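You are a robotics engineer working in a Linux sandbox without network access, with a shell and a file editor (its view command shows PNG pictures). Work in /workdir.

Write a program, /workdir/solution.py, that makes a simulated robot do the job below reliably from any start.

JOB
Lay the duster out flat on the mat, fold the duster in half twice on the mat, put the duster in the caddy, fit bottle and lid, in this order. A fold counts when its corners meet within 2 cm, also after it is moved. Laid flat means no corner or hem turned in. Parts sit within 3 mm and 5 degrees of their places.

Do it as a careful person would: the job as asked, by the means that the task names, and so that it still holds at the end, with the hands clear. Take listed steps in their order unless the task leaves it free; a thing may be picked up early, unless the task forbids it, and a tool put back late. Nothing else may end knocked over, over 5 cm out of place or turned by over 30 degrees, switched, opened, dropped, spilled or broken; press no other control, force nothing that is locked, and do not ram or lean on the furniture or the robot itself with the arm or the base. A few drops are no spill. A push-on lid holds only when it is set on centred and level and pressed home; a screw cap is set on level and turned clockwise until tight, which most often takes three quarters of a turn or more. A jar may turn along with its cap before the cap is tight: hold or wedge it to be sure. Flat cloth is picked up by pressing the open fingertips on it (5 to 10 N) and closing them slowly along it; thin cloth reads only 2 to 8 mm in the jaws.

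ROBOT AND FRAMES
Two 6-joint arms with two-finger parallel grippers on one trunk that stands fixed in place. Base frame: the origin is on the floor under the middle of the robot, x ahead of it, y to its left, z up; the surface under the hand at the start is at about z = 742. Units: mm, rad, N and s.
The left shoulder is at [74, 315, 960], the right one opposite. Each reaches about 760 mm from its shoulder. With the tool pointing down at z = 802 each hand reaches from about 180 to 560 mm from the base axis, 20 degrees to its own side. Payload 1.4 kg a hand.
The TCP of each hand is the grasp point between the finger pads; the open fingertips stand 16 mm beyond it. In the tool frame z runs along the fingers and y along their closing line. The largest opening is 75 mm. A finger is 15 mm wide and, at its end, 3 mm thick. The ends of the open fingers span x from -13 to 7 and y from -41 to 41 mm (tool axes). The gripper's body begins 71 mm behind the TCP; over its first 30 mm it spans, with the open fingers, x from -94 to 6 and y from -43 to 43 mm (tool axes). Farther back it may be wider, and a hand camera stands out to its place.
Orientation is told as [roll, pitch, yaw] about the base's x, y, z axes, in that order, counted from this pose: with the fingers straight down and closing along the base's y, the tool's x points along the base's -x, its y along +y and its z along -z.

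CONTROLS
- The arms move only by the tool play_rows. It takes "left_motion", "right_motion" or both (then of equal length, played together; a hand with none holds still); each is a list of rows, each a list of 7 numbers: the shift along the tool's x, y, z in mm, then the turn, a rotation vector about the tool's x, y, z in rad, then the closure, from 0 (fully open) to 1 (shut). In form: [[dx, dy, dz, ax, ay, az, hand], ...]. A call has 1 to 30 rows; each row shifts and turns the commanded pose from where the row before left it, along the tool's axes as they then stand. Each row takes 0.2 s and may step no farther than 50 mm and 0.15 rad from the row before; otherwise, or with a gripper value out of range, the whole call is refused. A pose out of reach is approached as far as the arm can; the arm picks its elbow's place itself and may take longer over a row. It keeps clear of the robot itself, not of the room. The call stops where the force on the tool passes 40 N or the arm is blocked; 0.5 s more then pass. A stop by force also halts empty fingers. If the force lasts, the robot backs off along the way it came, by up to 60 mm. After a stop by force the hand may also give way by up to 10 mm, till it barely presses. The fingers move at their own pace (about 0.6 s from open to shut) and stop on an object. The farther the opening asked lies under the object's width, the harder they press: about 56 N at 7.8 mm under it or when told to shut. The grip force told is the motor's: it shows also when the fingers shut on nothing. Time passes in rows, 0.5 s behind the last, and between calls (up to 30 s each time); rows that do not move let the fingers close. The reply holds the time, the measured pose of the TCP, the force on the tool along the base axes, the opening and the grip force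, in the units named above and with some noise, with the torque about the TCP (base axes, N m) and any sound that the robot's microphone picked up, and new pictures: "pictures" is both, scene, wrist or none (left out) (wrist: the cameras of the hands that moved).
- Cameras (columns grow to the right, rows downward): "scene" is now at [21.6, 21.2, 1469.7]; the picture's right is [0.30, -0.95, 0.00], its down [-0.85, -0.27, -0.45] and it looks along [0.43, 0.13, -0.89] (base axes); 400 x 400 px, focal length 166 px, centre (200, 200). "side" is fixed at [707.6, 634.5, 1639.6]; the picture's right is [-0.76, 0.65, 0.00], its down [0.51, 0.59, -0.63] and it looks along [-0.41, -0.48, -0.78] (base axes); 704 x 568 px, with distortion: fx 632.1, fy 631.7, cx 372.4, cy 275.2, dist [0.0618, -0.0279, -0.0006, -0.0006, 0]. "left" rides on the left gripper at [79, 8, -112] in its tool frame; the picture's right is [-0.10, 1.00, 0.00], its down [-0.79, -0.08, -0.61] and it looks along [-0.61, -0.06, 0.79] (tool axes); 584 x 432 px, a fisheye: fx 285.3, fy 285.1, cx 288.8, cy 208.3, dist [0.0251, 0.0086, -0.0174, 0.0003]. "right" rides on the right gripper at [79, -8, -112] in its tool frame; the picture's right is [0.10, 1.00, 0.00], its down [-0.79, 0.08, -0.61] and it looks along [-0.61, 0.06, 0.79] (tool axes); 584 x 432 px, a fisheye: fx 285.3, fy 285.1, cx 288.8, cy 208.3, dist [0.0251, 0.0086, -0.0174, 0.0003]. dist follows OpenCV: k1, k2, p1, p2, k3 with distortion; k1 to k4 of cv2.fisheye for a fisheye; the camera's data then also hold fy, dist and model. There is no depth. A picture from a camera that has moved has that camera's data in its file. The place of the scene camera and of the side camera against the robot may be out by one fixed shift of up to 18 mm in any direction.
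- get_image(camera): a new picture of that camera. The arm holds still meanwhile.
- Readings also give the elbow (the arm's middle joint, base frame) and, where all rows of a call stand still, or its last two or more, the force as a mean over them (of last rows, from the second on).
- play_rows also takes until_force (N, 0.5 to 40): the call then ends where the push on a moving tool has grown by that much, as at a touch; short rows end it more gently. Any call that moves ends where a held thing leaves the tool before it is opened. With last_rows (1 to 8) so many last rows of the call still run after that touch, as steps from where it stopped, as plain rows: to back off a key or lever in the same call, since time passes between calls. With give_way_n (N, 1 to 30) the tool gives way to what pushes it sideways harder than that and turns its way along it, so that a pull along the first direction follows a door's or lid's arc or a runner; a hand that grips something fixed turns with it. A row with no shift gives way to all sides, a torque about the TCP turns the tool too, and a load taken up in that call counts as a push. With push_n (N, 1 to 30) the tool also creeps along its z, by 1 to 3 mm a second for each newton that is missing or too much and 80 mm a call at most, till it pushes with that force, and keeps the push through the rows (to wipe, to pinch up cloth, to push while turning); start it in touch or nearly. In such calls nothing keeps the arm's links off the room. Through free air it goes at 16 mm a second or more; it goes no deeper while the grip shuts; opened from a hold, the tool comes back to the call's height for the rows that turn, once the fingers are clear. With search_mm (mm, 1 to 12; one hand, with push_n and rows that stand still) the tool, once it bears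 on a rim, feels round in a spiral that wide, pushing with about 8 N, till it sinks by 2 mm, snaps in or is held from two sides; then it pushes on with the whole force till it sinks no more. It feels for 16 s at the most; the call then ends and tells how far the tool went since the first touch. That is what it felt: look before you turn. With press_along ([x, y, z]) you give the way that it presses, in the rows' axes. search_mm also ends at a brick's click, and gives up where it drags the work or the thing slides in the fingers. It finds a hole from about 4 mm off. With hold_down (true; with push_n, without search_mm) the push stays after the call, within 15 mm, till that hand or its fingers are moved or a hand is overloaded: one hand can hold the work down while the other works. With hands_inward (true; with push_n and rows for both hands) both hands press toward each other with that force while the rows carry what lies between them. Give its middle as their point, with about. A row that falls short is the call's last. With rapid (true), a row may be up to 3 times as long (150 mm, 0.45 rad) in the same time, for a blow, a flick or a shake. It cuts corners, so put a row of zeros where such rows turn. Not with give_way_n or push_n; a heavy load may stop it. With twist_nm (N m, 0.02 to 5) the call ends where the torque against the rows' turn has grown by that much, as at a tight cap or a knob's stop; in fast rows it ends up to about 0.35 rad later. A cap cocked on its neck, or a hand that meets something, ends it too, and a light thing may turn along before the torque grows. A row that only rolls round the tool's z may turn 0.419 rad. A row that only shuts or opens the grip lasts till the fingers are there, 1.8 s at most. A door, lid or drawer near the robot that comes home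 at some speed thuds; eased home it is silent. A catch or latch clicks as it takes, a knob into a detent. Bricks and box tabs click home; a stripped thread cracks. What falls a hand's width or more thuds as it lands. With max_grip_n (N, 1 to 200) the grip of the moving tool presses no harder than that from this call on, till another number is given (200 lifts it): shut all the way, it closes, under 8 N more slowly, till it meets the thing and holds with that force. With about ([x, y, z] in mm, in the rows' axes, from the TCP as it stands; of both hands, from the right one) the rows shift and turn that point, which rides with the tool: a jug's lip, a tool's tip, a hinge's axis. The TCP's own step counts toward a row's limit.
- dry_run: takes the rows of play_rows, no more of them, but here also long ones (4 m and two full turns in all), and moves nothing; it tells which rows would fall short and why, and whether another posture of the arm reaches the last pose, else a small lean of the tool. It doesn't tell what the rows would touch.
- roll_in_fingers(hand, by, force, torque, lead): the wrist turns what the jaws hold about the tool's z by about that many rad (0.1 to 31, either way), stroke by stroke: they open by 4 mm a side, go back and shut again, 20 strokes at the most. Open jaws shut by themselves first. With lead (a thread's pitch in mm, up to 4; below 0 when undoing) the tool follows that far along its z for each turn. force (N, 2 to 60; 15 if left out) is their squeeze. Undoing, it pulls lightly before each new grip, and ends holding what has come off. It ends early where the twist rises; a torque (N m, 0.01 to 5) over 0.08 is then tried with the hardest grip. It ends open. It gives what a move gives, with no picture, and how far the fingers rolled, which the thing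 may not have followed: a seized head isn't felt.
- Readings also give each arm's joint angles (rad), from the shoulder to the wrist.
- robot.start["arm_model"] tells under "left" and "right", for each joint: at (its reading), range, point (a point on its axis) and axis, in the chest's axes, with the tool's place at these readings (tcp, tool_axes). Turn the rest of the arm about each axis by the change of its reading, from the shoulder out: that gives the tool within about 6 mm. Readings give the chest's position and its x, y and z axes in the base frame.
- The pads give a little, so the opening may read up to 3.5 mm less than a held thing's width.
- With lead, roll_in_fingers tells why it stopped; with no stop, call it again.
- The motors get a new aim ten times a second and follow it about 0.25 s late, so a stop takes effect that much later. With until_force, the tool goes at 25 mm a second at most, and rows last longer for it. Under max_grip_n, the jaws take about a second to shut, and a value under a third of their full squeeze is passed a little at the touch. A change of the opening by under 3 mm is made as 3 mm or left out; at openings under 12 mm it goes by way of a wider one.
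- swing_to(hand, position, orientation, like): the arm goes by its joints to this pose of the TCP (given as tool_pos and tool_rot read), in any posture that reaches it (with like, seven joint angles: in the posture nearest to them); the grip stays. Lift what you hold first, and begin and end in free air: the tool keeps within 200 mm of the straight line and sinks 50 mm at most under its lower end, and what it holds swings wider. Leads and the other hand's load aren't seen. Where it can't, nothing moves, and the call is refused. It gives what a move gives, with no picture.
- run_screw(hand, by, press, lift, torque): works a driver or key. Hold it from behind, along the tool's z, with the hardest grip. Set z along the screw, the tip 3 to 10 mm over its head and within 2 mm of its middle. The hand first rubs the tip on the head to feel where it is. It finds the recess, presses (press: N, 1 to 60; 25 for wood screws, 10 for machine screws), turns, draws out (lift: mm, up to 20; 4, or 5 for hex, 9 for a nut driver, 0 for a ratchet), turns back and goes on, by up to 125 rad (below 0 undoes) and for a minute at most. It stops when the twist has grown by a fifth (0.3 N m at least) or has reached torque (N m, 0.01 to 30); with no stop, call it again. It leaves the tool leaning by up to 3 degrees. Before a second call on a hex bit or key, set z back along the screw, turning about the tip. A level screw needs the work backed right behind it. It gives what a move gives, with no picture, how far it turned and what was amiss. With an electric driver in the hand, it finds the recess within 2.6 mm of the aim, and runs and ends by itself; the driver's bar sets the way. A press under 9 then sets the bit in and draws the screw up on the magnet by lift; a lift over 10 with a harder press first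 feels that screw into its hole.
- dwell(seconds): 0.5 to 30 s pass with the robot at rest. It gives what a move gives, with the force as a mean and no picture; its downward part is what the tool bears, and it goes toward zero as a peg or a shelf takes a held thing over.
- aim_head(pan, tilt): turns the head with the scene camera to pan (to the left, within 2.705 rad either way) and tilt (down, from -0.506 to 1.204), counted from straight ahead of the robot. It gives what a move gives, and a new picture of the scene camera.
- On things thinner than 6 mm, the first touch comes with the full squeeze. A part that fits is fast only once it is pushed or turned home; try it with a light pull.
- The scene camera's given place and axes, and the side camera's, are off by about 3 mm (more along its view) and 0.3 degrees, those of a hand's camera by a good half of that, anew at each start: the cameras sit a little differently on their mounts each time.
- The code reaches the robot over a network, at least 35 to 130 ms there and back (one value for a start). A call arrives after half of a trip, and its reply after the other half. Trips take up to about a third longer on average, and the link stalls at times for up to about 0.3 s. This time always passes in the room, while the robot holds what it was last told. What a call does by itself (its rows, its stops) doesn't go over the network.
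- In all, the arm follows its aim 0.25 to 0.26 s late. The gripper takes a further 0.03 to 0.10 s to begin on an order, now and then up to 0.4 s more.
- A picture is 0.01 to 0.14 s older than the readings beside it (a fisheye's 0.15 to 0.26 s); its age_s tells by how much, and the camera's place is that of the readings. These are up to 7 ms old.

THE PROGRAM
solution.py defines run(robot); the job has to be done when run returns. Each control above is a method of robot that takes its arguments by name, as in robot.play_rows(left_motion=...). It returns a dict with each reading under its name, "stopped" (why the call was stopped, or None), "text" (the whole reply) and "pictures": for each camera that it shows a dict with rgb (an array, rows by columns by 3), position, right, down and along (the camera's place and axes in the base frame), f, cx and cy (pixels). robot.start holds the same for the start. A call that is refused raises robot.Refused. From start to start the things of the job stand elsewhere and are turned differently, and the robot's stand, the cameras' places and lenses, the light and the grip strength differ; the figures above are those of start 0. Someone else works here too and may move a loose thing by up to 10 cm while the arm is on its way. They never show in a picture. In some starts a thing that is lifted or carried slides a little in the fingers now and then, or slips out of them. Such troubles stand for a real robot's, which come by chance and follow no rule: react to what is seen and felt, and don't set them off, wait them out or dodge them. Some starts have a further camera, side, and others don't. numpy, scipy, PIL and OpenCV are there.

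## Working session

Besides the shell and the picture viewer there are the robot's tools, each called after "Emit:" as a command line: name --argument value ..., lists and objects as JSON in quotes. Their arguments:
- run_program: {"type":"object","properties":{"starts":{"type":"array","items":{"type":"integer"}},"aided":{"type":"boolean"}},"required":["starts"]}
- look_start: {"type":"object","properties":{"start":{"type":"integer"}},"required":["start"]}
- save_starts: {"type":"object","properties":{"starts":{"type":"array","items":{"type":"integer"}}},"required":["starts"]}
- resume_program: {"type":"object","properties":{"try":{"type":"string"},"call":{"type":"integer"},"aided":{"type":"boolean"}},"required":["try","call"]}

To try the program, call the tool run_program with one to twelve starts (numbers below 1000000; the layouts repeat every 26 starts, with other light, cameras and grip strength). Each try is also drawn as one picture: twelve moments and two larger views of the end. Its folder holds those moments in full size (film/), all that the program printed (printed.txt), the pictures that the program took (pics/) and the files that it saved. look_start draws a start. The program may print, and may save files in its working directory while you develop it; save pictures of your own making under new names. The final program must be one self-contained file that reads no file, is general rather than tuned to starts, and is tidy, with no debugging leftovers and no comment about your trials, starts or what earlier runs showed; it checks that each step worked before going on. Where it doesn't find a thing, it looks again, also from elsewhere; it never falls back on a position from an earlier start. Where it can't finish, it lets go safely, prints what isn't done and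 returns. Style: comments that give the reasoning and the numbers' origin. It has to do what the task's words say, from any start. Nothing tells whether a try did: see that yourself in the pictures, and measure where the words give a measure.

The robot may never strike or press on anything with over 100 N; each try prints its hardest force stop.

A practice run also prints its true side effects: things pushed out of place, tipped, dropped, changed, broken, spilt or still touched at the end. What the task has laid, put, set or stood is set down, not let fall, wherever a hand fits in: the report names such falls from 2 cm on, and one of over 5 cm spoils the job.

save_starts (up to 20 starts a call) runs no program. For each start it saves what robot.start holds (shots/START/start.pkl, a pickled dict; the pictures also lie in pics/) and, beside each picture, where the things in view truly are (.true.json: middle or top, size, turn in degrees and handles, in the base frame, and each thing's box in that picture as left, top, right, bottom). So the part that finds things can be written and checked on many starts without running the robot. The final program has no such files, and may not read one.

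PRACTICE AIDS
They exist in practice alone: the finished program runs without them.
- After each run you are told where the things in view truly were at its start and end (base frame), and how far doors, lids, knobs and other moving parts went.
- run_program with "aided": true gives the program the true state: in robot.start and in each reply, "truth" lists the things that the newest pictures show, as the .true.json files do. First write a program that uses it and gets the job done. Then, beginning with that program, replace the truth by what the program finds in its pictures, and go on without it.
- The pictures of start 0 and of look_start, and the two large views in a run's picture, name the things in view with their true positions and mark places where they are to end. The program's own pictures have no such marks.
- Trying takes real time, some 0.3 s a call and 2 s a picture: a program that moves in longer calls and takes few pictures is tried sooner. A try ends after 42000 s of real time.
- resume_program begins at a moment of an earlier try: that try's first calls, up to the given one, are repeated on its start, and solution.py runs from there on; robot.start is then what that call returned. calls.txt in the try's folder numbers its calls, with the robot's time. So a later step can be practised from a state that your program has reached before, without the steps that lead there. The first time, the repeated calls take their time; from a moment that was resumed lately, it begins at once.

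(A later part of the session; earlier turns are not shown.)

```bash
cd /workdir; cat src/p03_arm.py
```

```text
# ----------------------------------------------------------------------------
# The arms: self-calibration on the mat, and moves that allow for friction
# ----------------------------------------------------------------------------

class Calibration:
    """Kalman filter for how an arm truly stands, given its readings.

    The readings are off by up to 6 degrees. Every hand picture that shows the
    mat's edges tells the camera's true pose, and so trains this model. All
    places in the program are thereby counted from the mat.

    Unknowns, as (mean, spread), from fits of this model to the arms:"""

    PRIOR = np.array(
        [(0, .015), (0, .02), (0, .02), (0, .05), (0, .05), (0, .06)]              # joint offsets, rad
        + [(.42, .15), (.08, .05), (.05, .05), (.07, .1), (.15, .1), (.12, .1)]    # twist per rad of lag
        + [(0, 1e-6), (.0008, .0005), (0, .0015), (.007, .004), (.008, .01), (.004, .01)]  # sag per N m
        + [(0, 1.5), (0, 1.5), (0, 4), (0, .003), (0, .003), (0, .003)]            # tool shift and turn
        + [(6, 14), (0, 14), (0, 5), (0, .008), (-.015, .008)])                    # base shift and lean
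    UNMODELLED = np.diag(np.square([0.8, 0.8, 0.6, 0.002, 0.002, 0.002]))          # what such fits leave

    def __init__(self, hand):
        self.hand = hand
        self.mean = self.PRIOR[:, 0].copy()
        self.cov = np.diag(self.PRIOR[:, 1] ** 2)

    def pose(self, q, lag):
        """The true TCP and tool axes, and how they change with the unknowns."""
        p, rot, points, axes = forward(self.hand, q)
        # Rough masses (kg) of the links and the hand; only the trend with posture matters.
        masses = [(1, points[1:3].mean(0), 1.2), (2, points[2:4].mean(0), 1.0),
                  (4, points[4], 0.85), (5, p - rot @ (30, 0, 95), 0.8)]
        load = 9.81e-3 * sum(m * (np.arange(6) <= link) * cross2(c - points, axes) for link, c, m in masses)
        m = self.mean
        p, rot, points, axes = forward(self.hand, q + m[:6] + m[6:12] * lag + m[12:18] * load)
        joints = np.vstack([np.cross(axes, p - points).T, axes.T])
        arm, lean = p + rot @ m[18:21] - points[0], turn([m[27], m[28], 0])
        base = np.vstack([np.c_[np.eye(3), np.cross(np.eye(3)[:2], arm).T], np.c_[np.zeros((3, 3)), np.eye(3)[:, :2]]])
        slope = np.hstack([joints, joints * lag, joints * load, np.kron(np.eye(2), rot), base])
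        return points[0] + m[24:27] + lean @ arm, lean @ rot @ turn(m[21:24]), slope

    def joints_for(self, p, rot):
        """The readings at which the tool truly has this pose."""
        aim_p, aim_rot = p, rot
        for _ in range(3):
            q = np.clip(inverse(self.hand, aim_p, aim_rot)[0], JOINT_MIN, JOINT_MAX)
            true_p, true_rot, _ = self.pose(q, np.zeros(6))
            read_p, read_rot = forward(self.hand, q)[:2]
            aim_p, aim_rot = p + read_p - true_p, rot @ true_rot.T @ read_rot
        return np.clip(inverse(self.hand, aim_p, aim_rot)[0], JOINT_MIN, JOINT_MAX)

    def correct(self, view, read, q, lag, mat):
        """Gives the view its true place, and the tool's as view.tool; learns from the mat's edges, if given."""
        p, rot, slope = self.pose(q, lag)
        offset, mount = read[1].T @ (view.p - read[0]), read[1].T @ view.rot
        rays = []
        if mat is not None:
            rays = view.rays(mat_border(view))
            rays = rays[np.abs(mat.outside(border_misfit(mat, MAT_Z, rays, p + rot @ offset, rot @ mount)[1])) < 90]
        spread = slope @ self.cov @ slope.T + self.UNMODELLED
        whiten = np.linalg.cholesky(np.linalg.inv(spread)).T
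        x, view.support = np.zeros(6), 0

        def misfit(x):
            tool = turn(x[3:]) @ rot
            return view.focal[0] * border_misfit(mat, MAT_Z, rays, p + x[:3] + tool @ offset, tool @ mount)[0]

        def slope_at(x):
            steps = np.diag([0.1] * 3 + [0.0003] * 3)
            return np.array([(misfit(x + s) - misfit(x - s)) / (2 * s.sum()) for s in steps]).T

        if len(rays) >= 30:
            # Neighbouring border points err together, so each counts as if good to 1 px only.
            first = np.clip(view.focal[0] * np.sqrt(np.trace(spread[3:, 3:])) + 2, 3, 25)
            for width in np.repeat(np.geomspace(first, 0.7, 5), 3):
                r, grad = misfit(x), slope_at(x)
                # What hides the mat gives false edges inside it, never outside.
                weight = 1 / (1 + (r / width / np.where(r > 0, 1 + width / 8, 1)) ** 2) ** 2 / max(width / 2, 1) ** 2
                info = grad.T @ (weight[:, None] * grad)
                pull = grad.T @ (weight * (grad @ x - r))
                x = np.linalg.solve(info + whiten.T @ whiten, pull)
            r = misfit(x)
            support = int(np.sum(np.abs(r) < 0.8))
            if support >= max(25, 0.4 * len(r)) and np.mean(r > 2.5) < 0.08 and norm(whiten @ x) < 7:
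                view.support = support
                gain = self.cov @ slope.T @ whiten.T @ whiten
                self.mean += gain @ x
                self.cov -= gain @ (spread - np.linalg.inv(info + whiten.T @ whiten)) @ gain.T
            else:
                x = np.zeros(6)
        view.tool = p + x[:3], turn(x[3:]) @ rot
        view.p, view.rot = view.tool[0] + view.tool[1] @ offset, view.tool[1] @ mount
        view.surprise = x


class Arm:
    # Friction leaves each joint about this far short of its command (readings against commands).
    FRICTION = np.array([0.005, 0.018, 0.016, 0.011, 0.010, 0.009])
    STIFFNESS = np.array([80.0, 80.0, 80.0, 10.0, 10.0, 10.0])   # N m / rad; agrees with the force readings

    def __init__(self, hand, reply):
        self.hand = hand
        self.calibration = Calibration(hand)
        self.closure = 0.0
        self.grip = None    # how it pinches the duster, while it does
        self.in_step = True     # whether the commanded pose is known exactly
        self.take(reply)
        self.anchor()

    def take(self, reply):
        rot = Rotation.from_euler("xyz", reply[self.hand + "_tool_rot"]).as_matrix() @ FINGERS_DOWN
        self.read = np.array(reply[self.hand + "_tool_pos"], float), rot
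        self.q = inverse(self.hand, *self.read)[0]
        self.width, self.joints = reply[self.hand + "_width"], list(reply[self.hand + "_joint angles"])
        self.squeeze = reply[self.hand + "_finger_force"]
        self.force = np.array(reply.get(self.hand + "_mean force", reply[self.hand + "_force"]), float)

    def anchor(self):
        """Takes the present readings for the commanded pose."""
        self.sent, self.aim, self.lead = self.read, self.q.copy(), np.zeros(6)
        self.goal, self.stance = self.pose(), None

    def lag(self):
        return np.clip(self.q - inverse(self.hand, *self.sent)[0], -0.04, 0.04)

    def pose(self):
        return self.calibration.pose(self.q, self.lag())[:2]

    def tips(self):
        p, rot = self.pose()
        return p + rot @ (-3, 0, TIP)

    def command(self, q):
        """Joint command that brings the arm to q: it leads by the friction, the way each joint goes."""
        step = q - self.aim
        moving = np.abs(step) > 0.0015
        self.lead = np.where(moving, np.sign(step) * self.FRICTION, self.lead)
        self.aim = np.where(moving, q, self.aim)
        return np.clip(q + self.lead, JOINT_MIN - 0.04, JOINT_MAX + 0.04)

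    def pushing(self, pose, force, point=(-3, 0, TIP)):
        """Joint command for a pose in which a point of the tool bears on something: it bends the soft joints just so far."""
        self.goal, q = pose, self.calibration.joints_for(*pose)
        p, rot, points, axes = forward(self.hand, q)
        return self.command(q + np.cross(axes, p + rot @ point - points) @ force / 1000 / self.STIFFNESS)

    def row_to(self, q, closure):
        p, rot = forward(self.hand, q)[:2]
        row = [*(self.sent[1].T @ (p - self.sent[0])), *turn_vector(self.sent[1].T @ rot), closure]
        self.sent = p, rot
        return [float(v) for v in row]


def rest_stance(hand):
    """Up and out to the side, out of the other hand's way and of the head's view."""
    return Stance((280, 400 * SIDE[hand], 965), 0, 0.15)


def raised(hand, p, rot):
    """This pose moved up over everything on the table, and inward where the reach asks for it."""
    inward = -at(along(bearing(hand, p)), 0)
    for back in range(0, 120, 15):
        higher = at(p, max(p[2], 915)) + back * inward
        if reaches(hand, higher, rot, spare=5, margin=0):
            return higher, rot
    return p, rot


def rows_needed(hand, q0, q1):
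    """A row may go 50 mm and 0.15 rad at most; the fastest eighth of the move sets the pace.

    Shoulder and elbow lift the arm's weight, and fall behind if asked for more than 0.1 rad a row."""
    poses = [forward(hand, q)[:2] for q in np.linspace(q0, q1, 9)]
    pace = max(max(norm(p1 - p0) / 46, norm(turn_vector(rot0.T @ rot1)) / 0.138)
               for (p0, rot0), (p1, rot1) in zip(poses, poses[1:]))
    return max(1, int(np.ceil(8 * pace)), int(np.ceil((np.abs(q1 - q0) / (.14, .1, .1, .16, .16, .16)).max())))


def straight(starts, legs):
    """Poses on straight lines from stance to stance; each leg is ({hand: stance}, mm to a row)."""
    paths = {hand: [] for hand in legs[0][0]}
    for goals, step in legs:
        # The yaw is counted from the arm's bearing, so it never passes the last joint's end stops.
        ends = {hand: [np.r_[s.tips, wrap(s.yaw - bearing(hand, s.tips)), s.pitch] for s in (starts[hand], goal)]
                for hand, goal in goals.items()}
        count = int(np.ceil(max(max(norm((b - a)[:3]) / step, norm((b - a)[3:]) / 0.12, 1) for a, b in ends.values())))
        for hand, (a, b) in ends.items():
            paths[hand] += [Stance(x[:3], x[3] + bearing(hand, x), x[4]).pose(hand)
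                            for x in np.linspace(a, b, count + 1)[1:]]
        starts = goals
    return paths


class Rig:
    """Both arms and the cameras. Poses given to it are true ones: (TCP, tool axes)."""

    def __init__(self, robot):
        self.robot = robot
        self.arms = {hand: Arm(hand, robot.start) for hand in SIDE}
        self.mat = self.caddy = None
        self.floor = None   # the part of the mat that is clear of other things
        self.room = {}      # boxes to keep out of, by name, as (footprint, top)

    def take(self, reply):
        for arm in self.arms.values():
            arm.take(reply)
        return reply

    def angles(self, hand):
        return inverse(hand, *self.arms[hand].goal)[0]

    def room_gap(self, hand, q):
        """How clear one arm is of the table, the boxes and the robot's body."""
        shape = balls(hand, q)
        gaps = [body_gap(hand, q), (shape[1:, 2] - shape[1:, 3]).min() - MAT_Z]
        for square, top in self.room.values():
            gaps.append((np.hypot(square.distance(shape), np.maximum(shape[:, 2] - top, 0)) - shape[:, 3]).min())
        return min(gaps)

    def clearance(self, angles):
        """The least gap in mm with these hands at these joint angles, and the other as it stands."""
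        shapes = [balls(hand, angles[hand] if hand in angles else self.angles(hand)) for hand in SIDE]
        return min(gap(*shapes) - 12, *(self.room_gap(hand, q) for hand, q in angles.items()))

    def path_clearance(self, paths):
        return min(self.clearance({hand: inverse(hand, *pose)[0] for hand, pose in zip(paths, poses)})
                   for poses in zip(*paths.values()))

    def play(self, commands, still=0, **options):
        """Plays joint commands, given for each hand as a list of (angles, closure)."""
        steps = {hand: [] for hand in commands}
        last = {hand: inverse(hand, *self.arms[hand].sent)[0] for hand in commands}
        for step in zip(*commands.values()):
            parts = 1 if options.get("rapid") else max(rows_needed(hand, last[hand], q) for hand, (q, _) in zip(commands, step))
            for hand, (q, closure) in zip(commands, step):
                steps[hand] += [(between, closure) for between in np.linspace(last[hand], q, parts + 1)[1:]]
                last[hand], self.arms[hand].closure = q, closure
        for hand in commands:
            steps[hand] += [(last[hand], self.arms[hand].closure)] * still
        for first in range(0, len(steps[hand]), 30):
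            rows = {hand + "_motion": [self.arms[hand].row_to(*step) for step in steps[hand][first:first + 30]]
                    for hand in commands}
            reply = self.take(self.robot.play_rows(**rows, **options))
            # A row that falls short ends the call as well, but is told under a name of its own.
            stopped = reply["stopped"] or next((name for name in reply if "out of reach" in name), None)
            if not stopped:
                continue
            say('SHORT', [reply[n] for n in reply if 'out of reach' in n]) #DEV
            for hand, arm in self.arms.items():     # after a stop the robot commands the pose that it measures
                arm.sent, arm.in_step = arm.read if hand in commands else arm.sent, False
            if "left the tool" not in stopped or any(self.arms[hand].grip is None for hand in commands):
                for hand in commands:
                    self.arms[hand].anchor()
                raise Knocked(stopped)
            # Cloth that shifts between closing jaws stops a call too, so go on; the caller checks its grip.
            row = re.search(r"row (\d+)", stopped)
            done = min(first + (int(row.group(1)) if row else 30), len(steps[hand]) - 1)
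            return self.play({hand: steps[hand][done:] for hand in commands}, **options)

    def fall_into_step(self, hand):
        """Rows only shift the commanded pose. After a call was cut short, this tells the robot the pose itself."""
        arm = self.arms[hand]
        angles = Rotation.from_matrix(arm.sent[1] @ FINGERS_DOWN).as_euler("xyz")
        try:
            before = arm.read[0] #DEV
            self.take(self.robot.swing_to(hand=hand, position=arm.sent[0].tolist(), orientation=angles.tolist(), like=arm.joints))
            say('INSTEP', hand, arm.read[0] - before) #DEV
            arm.in_step = True
        except self.robot.Refused as refusal:
            print("swing_to:", refusal)

    def follow(self, paths, still=0, **options):
        """Goes through the poses of each hand's path by the joints, a row or more to each."""
        commands = {}
        for hand, path in paths.items():
            arm = self.arms[hand]
            commands[hand] = [(arm.command(arm.calibration.joints_for(*pose)), arm.closure) for pose in path]
            arm.goal = path[-1]
        self.play(commands, still, **options)

    def swing(self, goals, still=0):
        """By the joints to these poses or stances, round about if the straight way is not clear."""
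        poses = {hand: goal.pose(hand) if isinstance(goal, Stance) else goal for hand, goal in goals.items()}
        now = {hand: self.arms[hand].goal for hand in goals}
        rest = {hand: rest_stance(hand).pose(hand) for hand in goals}
        risen, above = ({hand: raised(hand, *where[hand]) for hand in goals} for where in (now, poses))
        routes = [[], [above], [risen], [risen, above]]
        routes += [[risen, {**risen, hand: above[hand]}, above] for hand in goals]
        routes += [[risen, rest, {**rest, hand: above[hand]}, above] for hand in goals]

        def least_gap(route):
            stops = [np.array([inverse(hand, *stop[hand])[0] for hand in goals]) for stop in [now] + route + [poses]]
            return min(self.clearance(dict(zip(goals, q))) for a, b in zip(stops, stops[1:]) for q in np.linspace(a, b, 12))

        enough = min(5, *(self.path_clearance({hand: [end[hand]] for hand in goals}) - 3 for end in (now, poses)))
        route = next((route for route in routes if least_gap(route) >= enough), None)
        if route is None:
            route = max(routes, key=least_gap)
            if least_gap(route) < enough - 25:   # more than the balls and boxes have to spare
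                raise Failed("no clear way for the arm")
        for hand, goal in goals.items():
            self.arms[hand].stance = goal if isinstance(goal, Stance) else None
        self.follow({hand: [stop[hand] for stop in route + [poses]] for hand in goals}, still)
        for hand in goals:
            if not self.arms[hand].in_step:
                self.fall_into_step(hand)
                self.follow({hand: [poses[hand]]}, still)

    def line(self, *legs, still=0, **options):
        """Straight from stance to stance; each leg is ({hand: stance}, mm to a row)."""
        paths = straight({hand: arm.stance for hand, arm in self.arms.items()}, legs)
        for hand, stance in legs[-1][0].items():
            self.arms[hand].stance = stance
        self.follow(paths, still, **options)

    def shifted(self, hands, shift):
        return {hand: self.arms[hand].stance.moved(shift) for hand in hands}

    def press(self, hands, force, still=1):
        """Leans the fingertips on what is under them."""
        self.play({hand: [(self.arms[hand].pushing(self.arms[hand].goal, -share * force * UP), self.arms[hand].closure)
                          for share in (0.5, 1)] for hand in hands}, still)

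    def rub(self, shifts, widths, force, rows, still=1):
        """Slides the hands by these shifts with a downward force, while the jaws go to these openings."""
        commands = {}
        for hand, shift in shifts.items():
            arm = self.arms[hand]
            closures = np.linspace(arm.closure, 1 - widths[hand] / OPENING, rows + 1)[1:]
            # Small steps under 12 mm would go by way of a wider opening, so that part is one step.
            closures[:-1] = np.minimum(closures[:-1], 0.8)
            # A row that only works the jaws may last 1.8 s; with a hair of roll it lasts 0.2 s.
            commands[hand] = [(arm.pushing(arm.stance.moved(shift * (i + 1) / rows).pose(hand), -force * UP)
                               + (0, 0, 0, 0, 0, 0.002 * ((rows - i) % 2 == 0)), float(closure))
                              for i, closure in enumerate(closures)]
            arm.stance = arm.stance.moved(shift)
        self.play(commands, still)

    def settle(self, hands, within=2.0, tries=3):
        """Takes out what friction has left between each hand and its goal."""
        for _ in range(tries):
            commands = {}
            for hand in hands:
                arm = self.arms[hand]
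                p, rot = arm.pose()
                if norm(p - arm.goal[0]) + 100 * norm(turn_vector(rot @ arm.goal[1].T)) <= within + 0.5:
                    continue
                error = arm.calibration.joints_for(*arm.goal) - arm.calibration.joints_for(p, rot)
                lead, way = inverse(hand, *arm.sent)[0] - arm.q, np.sign(error)
                # A joint that is pushed the right way already needs the rest of the way on top;
                # one that must turn back needs its friction the other way as well.
                moving = np.abs(error) > np.array([1, 1, 1, 2, 2, 4]) * 0.001
                arm.lead = np.where(moving, way * np.maximum(way * lead, 0.85 * Arm.FRICTION), lead)
                arm.aim = arm.q + error * moving
                commands[hand] = [(arm.aim + arm.lead, arm.closure)]
            if not commands:
                return
            self.play(commands, still=1)

    def grip(self, widths, still=0, **options):
        """Moves the jaws to these openings; the row lasts until they are there."""
        self.play({hand: [(inverse(hand, *self.arms[hand].sent)[0], 1 - width / OPENING)]
                   for hand, width in widths.items()}, still, **options)

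    def look(self, hand, learn=True):
        """A picture from a hand at rest, with its true place. learn=False leaves the calibration alone."""
        arm = self.arms[hand]
        for _ in range(4):
            view = View(self.robot.get_image(camera=hand)["pictures"][hand])
            # A picture is older than its given place, so it is of use only if the arm had come to rest.
            if norm(view.p - arm.read[0] - arm.read[1] @ hand_camera(hand)[0]) < 2.5:
                break
            say('stale', norm(view.p - arm.read[0] - arm.read[1] @ hand_camera(hand)[0])) #DEV
            self.take(self.robot.dwell(seconds=0.5))
        arm.calibration.correct(view, arm.read, arm.q, arm.lag(), self.mat if learn else None)
        rows, cols = view.rgb.shape[:2]
        covered = behind_gripper(np.stack(np.meshgrid(np.arange(cols), np.arange(rows)), -1), arm.width).astype(np.uint8)
        for *centre, radius in balls(OTHER[hand], self.angles(OTHER[hand])):
            size = view.focal[0] * (radius + 15) / max(norm(centre - view.p), 100)
            cv2.circle(covered, tuple(int(x) for x in view.project(centre)[0]), int(size), 1, -1)
        view.covered = covered > 0
        return view
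```

```bash
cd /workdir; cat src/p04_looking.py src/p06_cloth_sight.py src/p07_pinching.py
```

```text
# ----------------------------------------------------------------------------
# Looking
# ----------------------------------------------------------------------------

def scene_view(rig, target):
    """A picture from the head, turned to the target."""
    pan = np.clip(heading(target), -2.7, 2.7)
    tilt = np.clip(np.arctan2(1470 - MAT_Z, norm(target[:2]) - 20), 0, 1.2)   # the head is at z = 1470
    return View(rig.take(rig.robot.aim_head(pan=float(pan), tilt=float(tilt)))["pictures"]["scene"])


def find_mat(view):
    """The mat in a picture from the head, or None."""
    for part in blobs(view.blue(), 300):
        points = view.on_plane(np.argwhere(part)[:, ::-1], MAT_Z)[:, :2]
        centre, size, angle = cv2.minAreaRect(points.astype(np.float32))
        if np.abs(np.array(size) / (2 * MAT_HALF) - 1).max() > 0.15:
            continue
        border = view.on_plane(mat_border(view), MAT_Z)
        first = np.r_[centre, wrap(np.radians(angle), np.pi / 2)]
        border = border[np.abs(Square(first[:2], first[2], MAT_HALF).outside(border)) < 25]
        if len(border) > 60:
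            fit = least_squares(lambda x: Square(x[:2], x[2], MAT_HALF).outside(border), first,
                                loss="soft_l1", f_scale=3, x_scale=[1, 1, 0.005]).x
            return Square(fit[:2], fit[2], MAT_HALF)
    return None


def viewpoint(rig, hand, points, distance, unlike=(), divide=None):
    """A pose from which the hand's camera sees these points steeply and past its shut fingers.

    With `divide`, the arm keeps to its own side of that y, for the other's sake."""
    offset, mount = hand_camera(hand)
    points, now = np.reshape(points, (-1, 3)), rig.angles(hand)
    centre, best = points.mean(0), (np.inf, None)
    home, rng = bearing(hand, centre), np.random.default_rng(0)
    for _ in range(5000):
        rot = turn(rng.uniform(-0.2, 1.0) * at(along(home - np.pi / 2), 0)) @ \
            facing(home + rng.uniform(-2.0, 2.0), rng.uniform(-0.7, 0.3))
        sight = rot @ mount @ unit([rng.uniform(-0.6, 0.6), rng.uniform(-0.5, -0.1), 1])
        eye = centre - sight * distance * rng.uniform(0.85, 1.2)
        p = eye - rot @ offset
        if sight[2] > -0.7 or not reaches(hand, p, rot):
            continue
        c = (points - eye) @ rot @ mount
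        radius = np.hypot(c[:, 0], c[:, 1]) + 1e-9
        uv = (289, 208) + 285 * c[:, :2] * (np.arctan2(radius, c[:, 2]) / radius)[:, None]
        seen = (uv[:, 1] > 12) & (np.hypot(*(uv - (289, 208)).T) < 275) & ~behind_gripper(uv, 0)
        q = inverse(hand, p, rot)[0]
        cost = 8 * (1 - seen.mean()) + 3 * (1 + sight[2]) + abs(norm(eye - centre) / distance - 1)
        cost += 0.1 * np.abs(q - now).max() + sum(max(0.0, 1.5 - norm(eye - v.p) / 100) for v in unlike)
        if cost >= best[0]:
            continue
        shape = balls(hand, q)
        if divide is None:
            apart = gap(shape, balls(OTHER[hand], rig.angles(OTHER[hand])))
        else:
            apart = 2 * (SIDE[hand] * (shape[:, 1] - divide) - shape[:, 3]).min()
        if apart > 30 and rig.room_gap(hand, q) > 20:
            best = cost, (p, rot)
    if best[1] is None:
        raise Failed("the %s hand finds no place to look from" % hand)
    return best[1]


def park(rig, hands, still=0):
    goals = {hand: rest_stance(hand) for hand in hands
             if norm(rig.arms[hand].goal[0] - rest_stance(hand).pose(hand)[0]) > 1}
    if goals:
        rig.swing(goals, still)


def look_at(rig, hands, points, distance, unlike=()):
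    """Moves these empty hands to good viewpoints and takes a picture with each."""
    divide = float(np.clip(np.mean(points, axis=0)[1], -20, 80)) if len(hands) == 2 else None
    poses = {hand: viewpoint(rig, hand, points, distance, unlike, divide) for hand in hands}
    for hand in hands:
        rig.arms[hand].closure = 1.0
    rig.swing(poses, still=3)
    return [rig.look(hand) for hand in hands]


def spread_over(square, z, count=5):
    grid = np.linspace(-1, 1, count)
    return np.array([at(square.place(square.half * np.array([a, b])), z) for a in grid for b in grid])


def leaflet_boxes(mat, foot):
    """The leaflet stands behind the job's things and leans back; it is 265 mm high."""
    return {"leaflet's foot": (Square(mat.place((foot + 530, 0)), mat.yaw, 500), 830.0),
            "leaflet's top": (Square(mat.place((foot + 585, 0)), mat.yaw, 500), 1010.0)}


def calibrate(rig):
    """Finds the mat, then lets each hand see it from several sides until its pictures hold no surprise."""
    park(rig, SIDE, still=1)
    for target in ((430, 50), (430, 300), (430, -250), (700, 0)):
        rig.mat = find_mat(scene_view(rig, np.array(target, float)))
        if rig.mat is not None:
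            break
    else:
        raise Failed("the mat was not found")
    # Until the things are found, the hands keep above the tallest of them, the bottle.
    rig.room = {"things": (Square(rig.mat.centre, 0, 2000), 846.0), **leaflet_boxes(rig.mat, MAT_HALF)}
    seen, agreed = [], dict.fromkeys(SIDE, 0)
    for _ in range(6):
        seen = seen[-4:] + look_at(rig, SIDE, spread_over(rig.mat, MAT_Z), 430, unlike=seen)
        for hand, view in zip(SIDE, seen[-2:]):
            if view.support < 100 or (agreed[hand] and norm(view.surprise[:3]) > 16):
                rig.arms[hand].calibration, agreed[hand] = Calibration(hand), 0
            else:
                agreed[hand] += 1
        if min(agreed.values()) >= 2:
            break
    else:
        raise Failed("the hands do not see the mat's edges")
    # The head's camera may be out by 18 mm. That now shows as a shift of both arms'
    # bases; moving the mat instead keeps the sums about reach right.
    shift = np.mean([arm.calibration.mean[24:26] for arm in rig.arms.values()], axis=0)
    rig.mat.centre -= shift
    for arm in rig.arms.values():
        arm.calibration.mean[24:26] -= shift
        arm.goal = arm.pose()


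# ----------------------------------------------------------------------------
# Seeing the duster
# ----------------------------------------------------------------------------

DUSTER = 295.0          # its side, as it measures when flat
CLOTH_Z = MAT_Z + 2     # where its hems lie


def borders(mask, origin):
    """The outer border of each part of a map: anticlockwise, a point to each mm."""
    contours, _ = cv2.findContours(mask.astype(np.uint8), cv2.RETR_EXTERNAL, cv2.CHAIN_APPROX_NONE)
    for contour in sorted(contours, key=cv2.contourArea, reverse=True):
        if cv2.contourArea(contour) < 300:
            break
        points = ndimage.gaussian_filter1d(contour[:, 0, ::-1] + origin, 1.0, axis=0, mode="wrap")
        if np.sum(cross2(points, np.roll(points, -1, axis=0))) < 0:
            points = points[::-1]
        points = np.vstack([points, points[:1]])
        way = np.r_[0, np.cumsum(np.linalg.norm(np.diff(points, axis=0), axis=1))]
        yield np.c_[tuple(np.interp(np.arange(0, way[-1]), way, points[:, k]) for k in (0, 1))]


class Spot:
    """A point of the duster's outline, the way out of the cloth there, and where it was seen from."""

    def __init__(self, tip, out, eye):
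        self.tip, self.out, self.eye = at(tip, CLOTH_Z), out, eye


class Corner(Spot):
    """A point that juts out of the duster's outline."""

    def __init__(self, border, index, eye):
        steps, ways, feet, self.runs, self.hems = np.arange(1, 200), [], [], [], []
        for side in (1, -1):
            edge = border[(index + side * steps) % len(border)]
            foot, way = edge[4:24].mean(0), unit(edge[14:24].mean(0) - edge[4:14].mean(0))
            straight = (np.abs(cross2(way, edge - foot)) < 2 + 0.08 * steps) & ((edge - foot) @ way > 0.9 * steps - 20)
            self.runs.append(int(np.argmin(np.r_[straight, False])))
            self.hems.append(edge)
            ways.append(way)
            feet.append(foot)
        self.ways = ways    # along its two hems; the cloth is on the first one's left and the second one's right
        self.angle = float(np.arccos(np.clip(ways[0] @ ways[1], -1, 1)))
        super().__init__(border[index], unit([ways[0][1] - ways[1][1], ways[1][0] - ways[0][0]] - ways[0] - ways[1]), eye)
        self.apex = feet[0] + ways[0] * cross2(feet[1] - feet[0], ways[1]) / max(cross2(ways[0], ways[1]), 0.1)
        self.blunt = norm(self.apex - border[index])
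        self.creases = 0.0

    def hem_spot(self, hem, distance):
        edge = self.hems[hem]
        way = unit(edge[distance + 20] - edge[distance - 20])
        return Spot(edge[distance], left_of(way) * (1 if hem else -1), self.eye)

    def rate(self):
        """0 to 1: how much it looks like a true corner that lies free.

        Those are square, sharp, smooth, and their hems run straight for a while.
        A fold that meets a hem looks much the same, but shows a crease or a round tip."""
        square = 0.25 + 0.75 * min(ramp(self.angle, 2.3, 1.75), 0.5 + 0.5 * ramp(self.angle, 0.8, 1.25))
        sharp = 0.3 + 0.7 * ramp(self.blunt * np.sin(self.angle / 2), 5.5, 2.5)
        free = 0.25 + 0.45 * ramp(min(self.runs), 20, 60) + 0.3 * ramp(max(self.runs), 40, 130)
        self.quality = square * sharp * free * (0.45 + 0.55 * ramp(self.creases, 0.05, 0.02))


class Sighting:
    """The duster in one picture, as a map of the mat's plane with 1 mm to a cell."""

    def __init__(self, view, centre, half):
        cells = np.arange(-half, half + 1.0)
        grid = np.stack(np.meshgrid(centre[0] + cells, centre[1] + cells, [CLOTH_Z], indexing="ij"), -1)[:, :, 0]
        uv = view.project(grid).reshape(len(cells), len(cells), 2).astype(np.float32)

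        def mapped(image):
            return cv2.remap(image.astype(np.float32), uv, None, cv2.INTER_LINEAR)

        self.origin, inside = grid[0, 0, :2], view.inside(uv)
        self.cloth = inside & (mapped(view.yellowness()) > 0.11)
        self.hidden = ~inside | (mapped(view.covered & ~view.yellow() & ~view.blue()) > 0.5)
        self.hidden &= ndimage.binary_dilation(ndimage.binary_erosion(self.hidden, iterations=3), iterations=4)
        self.blind = ndimage.binary_dilation(self.hidden, iterations=4)
        self.cloth = ndimage.binary_fill_holes(self.cloth)
        shade = cv2.GaussianBlur(np.log(mapped(view.smooth[..., :2].sum(2)) + 10), (0, 0), 1.5)
        slope = np.hypot(*np.gradient(shade))
        within = ndimage.binary_erosion(self.cloth, iterations=6)
        self.corners = []
        for border in borders(self.cloth, self.origin):
            ahead, behind = np.roll(border, -14, axis=0) - border, border - np.roll(border, 14, axis=0)
            bend = np.arctan2(cross2(behind, ahead), np.sum(behind * ahead, axis=1))
            for index in np.flatnonzero((bend > 0.5) & (bend == ndimage.maximum_filter1d(bend, 25, mode="wrap"))):
                if self.blind[self.cell(border[(index + np.arange(-10, 11)) % len(border)])].any():
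                    continue
                corner = Corner(border, index, view.p)
                near = within & (np.linalg.norm(grid - corner.tip, axis=2) < 42)
                corner.creases = float(np.percentile(slope[near], 95)) if near.any() else 1.0
                corner.rate()
                self.corners.append(corner)

    def cell(self, points):
        index = np.clip(np.round(np.asarray(points)[..., :2] - self.origin).astype(int), 0, len(self.cloth) - 1)
        return index[..., 0], index[..., 1]


def meeting(eyes, points):
    """Where the rays from the eyes through the points pass nearest to each other, and by how much they miss."""
    across = [np.eye(3) - np.outer(*[unit(p - eye)] * 2) for eye, p in zip(eyes, points)]
    spot = np.linalg.solve(sum(across) + 1e-9 * np.eye(3), sum(a @ eye for a, eye in zip(across, eyes)))
    return spot, 2 * max(norm(a @ (spot - eye)) for a, eye in zip(across, eyes))


class Duster:
    """What one or two pictures tell of the duster: outline, area and corners."""

    def __init__(self, views, centre, half=MAT_HALF + 90):
        sightings = [Sighting(view, centre, half) for view in views]
        # A raised part hides some mat behind it, but another piece for each camera.
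        mask = np.any([s.cloth for s in sightings], axis=0) & np.all([s.cloth | s.blind for s in sightings], axis=0)
        parts = blobs(mask, 2500)
        if not parts:
            raise Failed("the duster was not found")
        first, last, self.eye = sightings[0], sightings[-1], views[0].p
        self.border = next(borders(parts[0], first.origin))
        self.spread = parts[0].sum() / DUSTER**2
        self.centre = np.argwhere(parts[0]).mean(0) + first.origin
        self.unseen = int(np.sum(first.blind[first.cell(self.border)] & last.blind[last.cell(self.border)]))
        self.corners, left_over = [], sorted(last.corners if last is not first else [], key=lambda c: -c.quality)
        for corner in sorted(first.corners, key=lambda c: -c.quality):
            for twin in left_over:
                spot, miss = meeting((corner.eye, twin.eye), (corner.tip, twin.tip))
                if miss < 6 and MAT_Z - 10 < spot[2] < MAT_Z + 50 and corner.out @ twin.out > 0.7:
                    left_over.remove(twin)
                    corner.tip, corner.out = spot, unit(corner.out + twin.out)
                    # What stands off the mat mostly has other layers under it.
                    corner.quality = (corner.quality + twin.quality) / 2 * (0.5 + 0.5 * ramp(spot[2], 775, 752))
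                    break
            else:
                corner.quality *= 0.9 if last is first or last.blind[last.cell(corner.tip)] else 0.4
            self.corners.append(corner)
        for corner in left_over:
            corner.quality *= 0.9 if first.blind[first.cell(corner.tip)] else 0.4
        self.corners = [c for c in self.corners + left_over
                        if np.linalg.norm(self.border - c.tip[:2], axis=1).min() < 22]
        self.corners.sort(key=lambda c: -c.quality)

    def rectangle(self, way):
        """The rectangle that its outline follows best, with its first axis nearest to this direction."""
        centre, size, angle = cv2.minAreaRect(self.border.astype(np.float32))
        turns = int(np.round(wrap(heading(way) - np.radians(angle)) / (np.pi / 2)))
        first = np.r_[centre, np.radians(angle) + turns * np.pi / 2, np.roll(size, turns) / 2]
        x = least_squares(lambda x: Square(x[:2], x[2], x[3:]).outside(self.border), first,
                          loss="soft_l1", f_scale=2, x_scale=[1, 1, 0.01, 1, 1]).x
        return Square(x[:2], x[2], x[3:])

    def bulge(self, a, b):
        """How far the outline strays from the straight line between two of its points."""
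        i, j = sorted(int(np.argmin(np.linalg.norm(self.border - p[:2], axis=1))) for p in (a, b))
        arcs = self.border[i:j + 1], np.vstack([self.border[j:], self.border[:i + 1]])
        return min(float(np.abs(cross2(unit((b - a)[:2]), arc - a[:2])).max()) for arc in arcs)


# ----------------------------------------------------------------------------
# Pinching the duster
# ----------------------------------------------------------------------------

PRESS = 6.0         # N; the task says 5 to 10
HELD = 0.9          # empty jaws read 0, one doubled layer about 1.6 mm
# Ways to pinch a corner, closing along one of its hems: how far the jaws' middle is along
# that hem and in from it, and their opening. The next is tried when one gets no hold.
PINCHES = [(23, 14, 40), (39, 16, 44), (31, 14, 48)]


def survey(rig, hands, square, distance=420):
    """Looks at the duster where it should be, and again from elsewhere if part of it is hidden."""
    duster, views = None, []
    for _ in range(3):
        views += look_at(rig, hands, spread_over(square, MAT_Z), distance, unlike=views)
        try:
            duster = Duster(views[-len(hands):], rig.mat.centre)
        except Failed:
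            square, distance = rig.mat, 480
            continue
        if duster.unseen < 15 or len(hands) == 1:
            break
        square = Square(duster.centre, 0, np.abs(duster.border - duster.centre).max())
    if duster is None:
        raise Failed("the duster was not found on the mat")
    return duster


def stances_at(rig, hand, tips, yaws):
    """Ways to set both fingertips down at this place at about one of these yaws, as (cost, stance), the best first.

    Far places need the hand swung forward, which works only when it faces away from its shoulder."""
    found, home = [], bearing(hand, tips)
    wanted = wrap(np.array(yaws) - home)
    for yaw in {*np.clip(wanted[:, None] + (0, 0.2, -0.2, 0.45, -0.45, 0.8, -0.8), -1.8, 1.8).ravel()}:
        for pitch in sorted(np.arange(-0.4, 0.81, 0.05), key=abs):
            # A swung hand stands on one edge of its fingers, which should be the one at this place.
            edge = at(5 * np.clip(pitch / 0.15, -1, 1) * along(home + yaw), 6 * abs(np.sin(pitch)))
            stance = Stance(tips + edge, home + yaw, pitch)
            pose = stance.leant(hand, 0)
            if reaches(hand, *pose, spare=20) and reaches(hand, *stance.moved(25 * UP).leant(hand, 0)):
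                if rig.room_gap(hand, inverse(hand, *pose)[0]) > 0:
                    found.append((2.5 * np.abs(yaw - wanted).min() + 0.8 * abs(pitch), stance))
                break
    return sorted(found, key=lambda f: f[0])


class Grip:
    """A hand's way of pinching the duster by a spot of its outline.

    The hand shifts by `draw` while the jaws shut, so that the finger on the
    side of the duster's body stays put and only the other one gathers cloth."""

    def __init__(self, spot, stance, bite, draw, cost):
        self.spot, self.stance, self.bite, self.cost = spot, stance, bite, cost
        self.draw = float(draw @ left_of(along(stance.yaw)))

    def shift(self, stance):
        return at(self.draw * left_of(along(stance.yaw)), 0)

    def shut(self):
        return self.stance.moved(self.shift(self.stance))


def grips_at(rig, hand, spot, offset, closing, bite, drawn=False, cost=0.0):
    """Grips at an offset from the spot that close along a direction, the best first."""
    tips = at(spot.tip[:2] + offset, MAT_Z)
    if any(box.distance(tips) < bite / 2 + 8 for box, _ in rig.room.values()):
        return []
    return [Grip(spot, stance, bite, drawn * bite / 2 * closing, cost + more)
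            for more, stance in stances_at(rig, hand, tips, heading(closing) + np.array([-0.5, 0.5]) * np.pi)]


def spot_grips(rig, hand, spot, style, toward=None):
    """Grips for a corner or a point of a hem, the best first; if it can, the hand closes along the way `toward`.

    The weave bends easily only along the hems, so the jaws close along one."""
    reach, inset, bite = PINCHES[style % len(PINCHES)]
    if not isinstance(spot, Corner):
        return grips_at(rig, hand, spot, -inset * spot.out, left_of(spot.out), bite)
    if spot.angle < 1.1:    # several layers rolled to a point
        return grips_at(rig, hand, spot, -32 * spot.out, left_of(spot.out), 45)
    grips = []
    for way, run, side in zip(spot.ways, spot.runs, (1, -1)):
        offset = (reach + inset * max(1 / np.tan(spot.angle), 0)) * way + side * inset * left_of(way)
        cost = 0.6 * ramp(run, 70, 30) + (0 if toward is None else 0.8 * abs(cross2(way, unit(toward))))
        if toward is not None and DEV.get('side'): cost += 1.6 * abs(way @ unit(toward)) #DEV
        grips += grips_at(rig, hand, spot, offset, way, bite, drawn=True, cost=cost)
    return sorted(grips, key=lambda grip: grip.cost)


def holding(rig):
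    return [hand for hand, arm in rig.arms.items() if arm.closure == 1 and HELD < arm.width < 20]


def find_again(view, spot):
    """How far from where it was seen before a close look shows the spot; None if the duster is not there."""
    sighting, shifts = Sighting(view, spot.tip, 90), []
    if isinstance(spot, Corner):
        for other in sighting.corners:
            point, miss = meeting((spot.eye, other.eye), (spot.tip, other.tip))
            level = view.on_plane(view.project(other.tip), spot.tip[2])[0]
            # Two looks from much the same side don't tell the height.
            crossed = norm(np.cross(unit(point - spot.eye), unit(point - other.eye))) > 0.35
            tip = point if crossed and miss < 5 and MAT_Z - 4 < point[2] < MAT_Z + 40 else level
            if other.out @ spot.out > 0.6 and norm(tip[:2] - spot.tip[:2]) < 24:
                shifts.append(at(tip - spot.tip, 0))
    else:
        steps = np.arange(-20.0, 21.0)
        cells = sighting.cell(spot.tip[:2] + np.outer(steps, spot.out))
        cloth = sighting.cloth[cells]
        edges = np.flatnonzero(cloth[:-1] & ~cloth[1:] & ~sighting.blind[cells][1:])
        shifts = [at(steps[edge] * spot.out, 0) for edge in edges]
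    if shifts:
        return min(shifts, key=norm)
    inner, outer = (sighting.cell(spot.tip[:2] + reach * spot.out) for reach in (-14, 25))
    return np.zeros(3) if (sighting.cloth | sighting.hidden)[inner] and not sighting.cloth[outer] else None


def pinch(rig, grips, force=PRESS):
    """Pinches up the duster with {hand: grip}, and tells which hands got hold of it.

    Someone may have moved it while the arm was on its way, so each hand looks again from close by."""
    for hand, grip in grips.items():
        rig.arms[hand].closure, rig.arms[hand].grip = 1 - grip.bite / OPENING, grip
    rig.swing({hand: grip.stance.moved(at(-12 * along(grip.stance.yaw), 75)) for hand, grip in grips.items()}, still=3)
    shifts = {hand: find_again(rig.look(hand), grip.spot) for hand, grip in grips.items()}
    if any(shift is None for shift in shifts.values()):
        say('not there', shifts) #DEV
        return []

    def over(height):
        return {hand: grip.stance.moved(shifts[hand] + height * UP) for hand, grip in grips.items()}

    rig.line((over(40), 25), (over(12), 14), still=1)
    rig.settle(grips, tries=1)
    rig.line((over(2), 10))
    rig.press(grips, force)
    dev_pinch(rig, grips, shifts) #DEV
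    rig.rub({hand: grip.shift(grip.stance) for hand, grip in grips.items()}, dict.fromkeys(grips, 0), force, 6, still=2)
    say('shut', [rig.arms[h].width for h in grips]) #DEV
    rig.line((rig.shifted(grips, 10 * UP), 8), (rig.shifted(grips, 30 * UP), 15))
    say('lifted', [rig.arms[h].width for h in grips]) #DEV
    return [hand for hand in grips if hand in holding(rig)]


def take_hold(rig, grips, style):
    """Pinches; a hand that misses tries the other ways of pinching its spot."""
    pinch(rig, grips)
    for hand, grip in grips.items():
        for other in range(style + 1, style + len(PINCHES)):
            if hand in holding(rig):
                break
            # Like the first in yaw, as the way on was planned with that.
            choices = [g for g in spot_grips(rig, hand, grip.spot, other) if rig.path_clearance({hand: [g.shut().pose(hand)]}) > 0]
            if choices:
                pinch(rig, {hand: min(choices, key=lambda g: g.cost + abs(wrap(g.stance.yaw - grip.stance.yaw)))})
    return holding(rig)


def let_go(rig, hands):
    """Opens on the mat as the pinch closed, which smooths its ridge out again, and rises."""
    arms = {hand: rig.arms[hand] for hand in hands}
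    back = {hand: -arm.grip.shift(arm.stance) for hand, arm in arms.items()}
    rig.press(hands, 2.5)
    dev_look(rig, hands, 'landed') #DEV
    rig.rub(back, {hand: arm.grip.bite for hand, arm in arms.items()}, 2.5, 5)
    dev_look(rig, hands, 'opened') #DEV
    if DEV.get('release') == 1: rig.line((rig.shifted(hands, 5 * UP), 5), ({h: a.stance.moved(2.2 * back[h] + 5 * UP) for h, a in arms.items()}, 10)) #DEV
    if DEV.get('release') == 2: rig.rub({h: 2.2 * b for h, b in back.items()}, {hand: arm.grip.bite for hand, arm in arms.items()}, 1.5, 6) #DEV
    rig.line((rig.shifted(hands, 20 * UP), 10), (rig.shifted(hands, 100 * UP), 40))


def retreat(rig):
    """After a knock or a failed step: lets go, and gets both hands up and away."""
    for _ in range(3):
        try:
            rig.grip(dict.fromkeys(SIDE, 55), still=2, max_grip_n=200)
            rig.follow({hand: [raised(hand, *arm.goal)] for hand, arm in rig.arms.items()})
            park(rig, SIDE)
            return
        except Failed as failure:
            print("while backing off:", failure)
```

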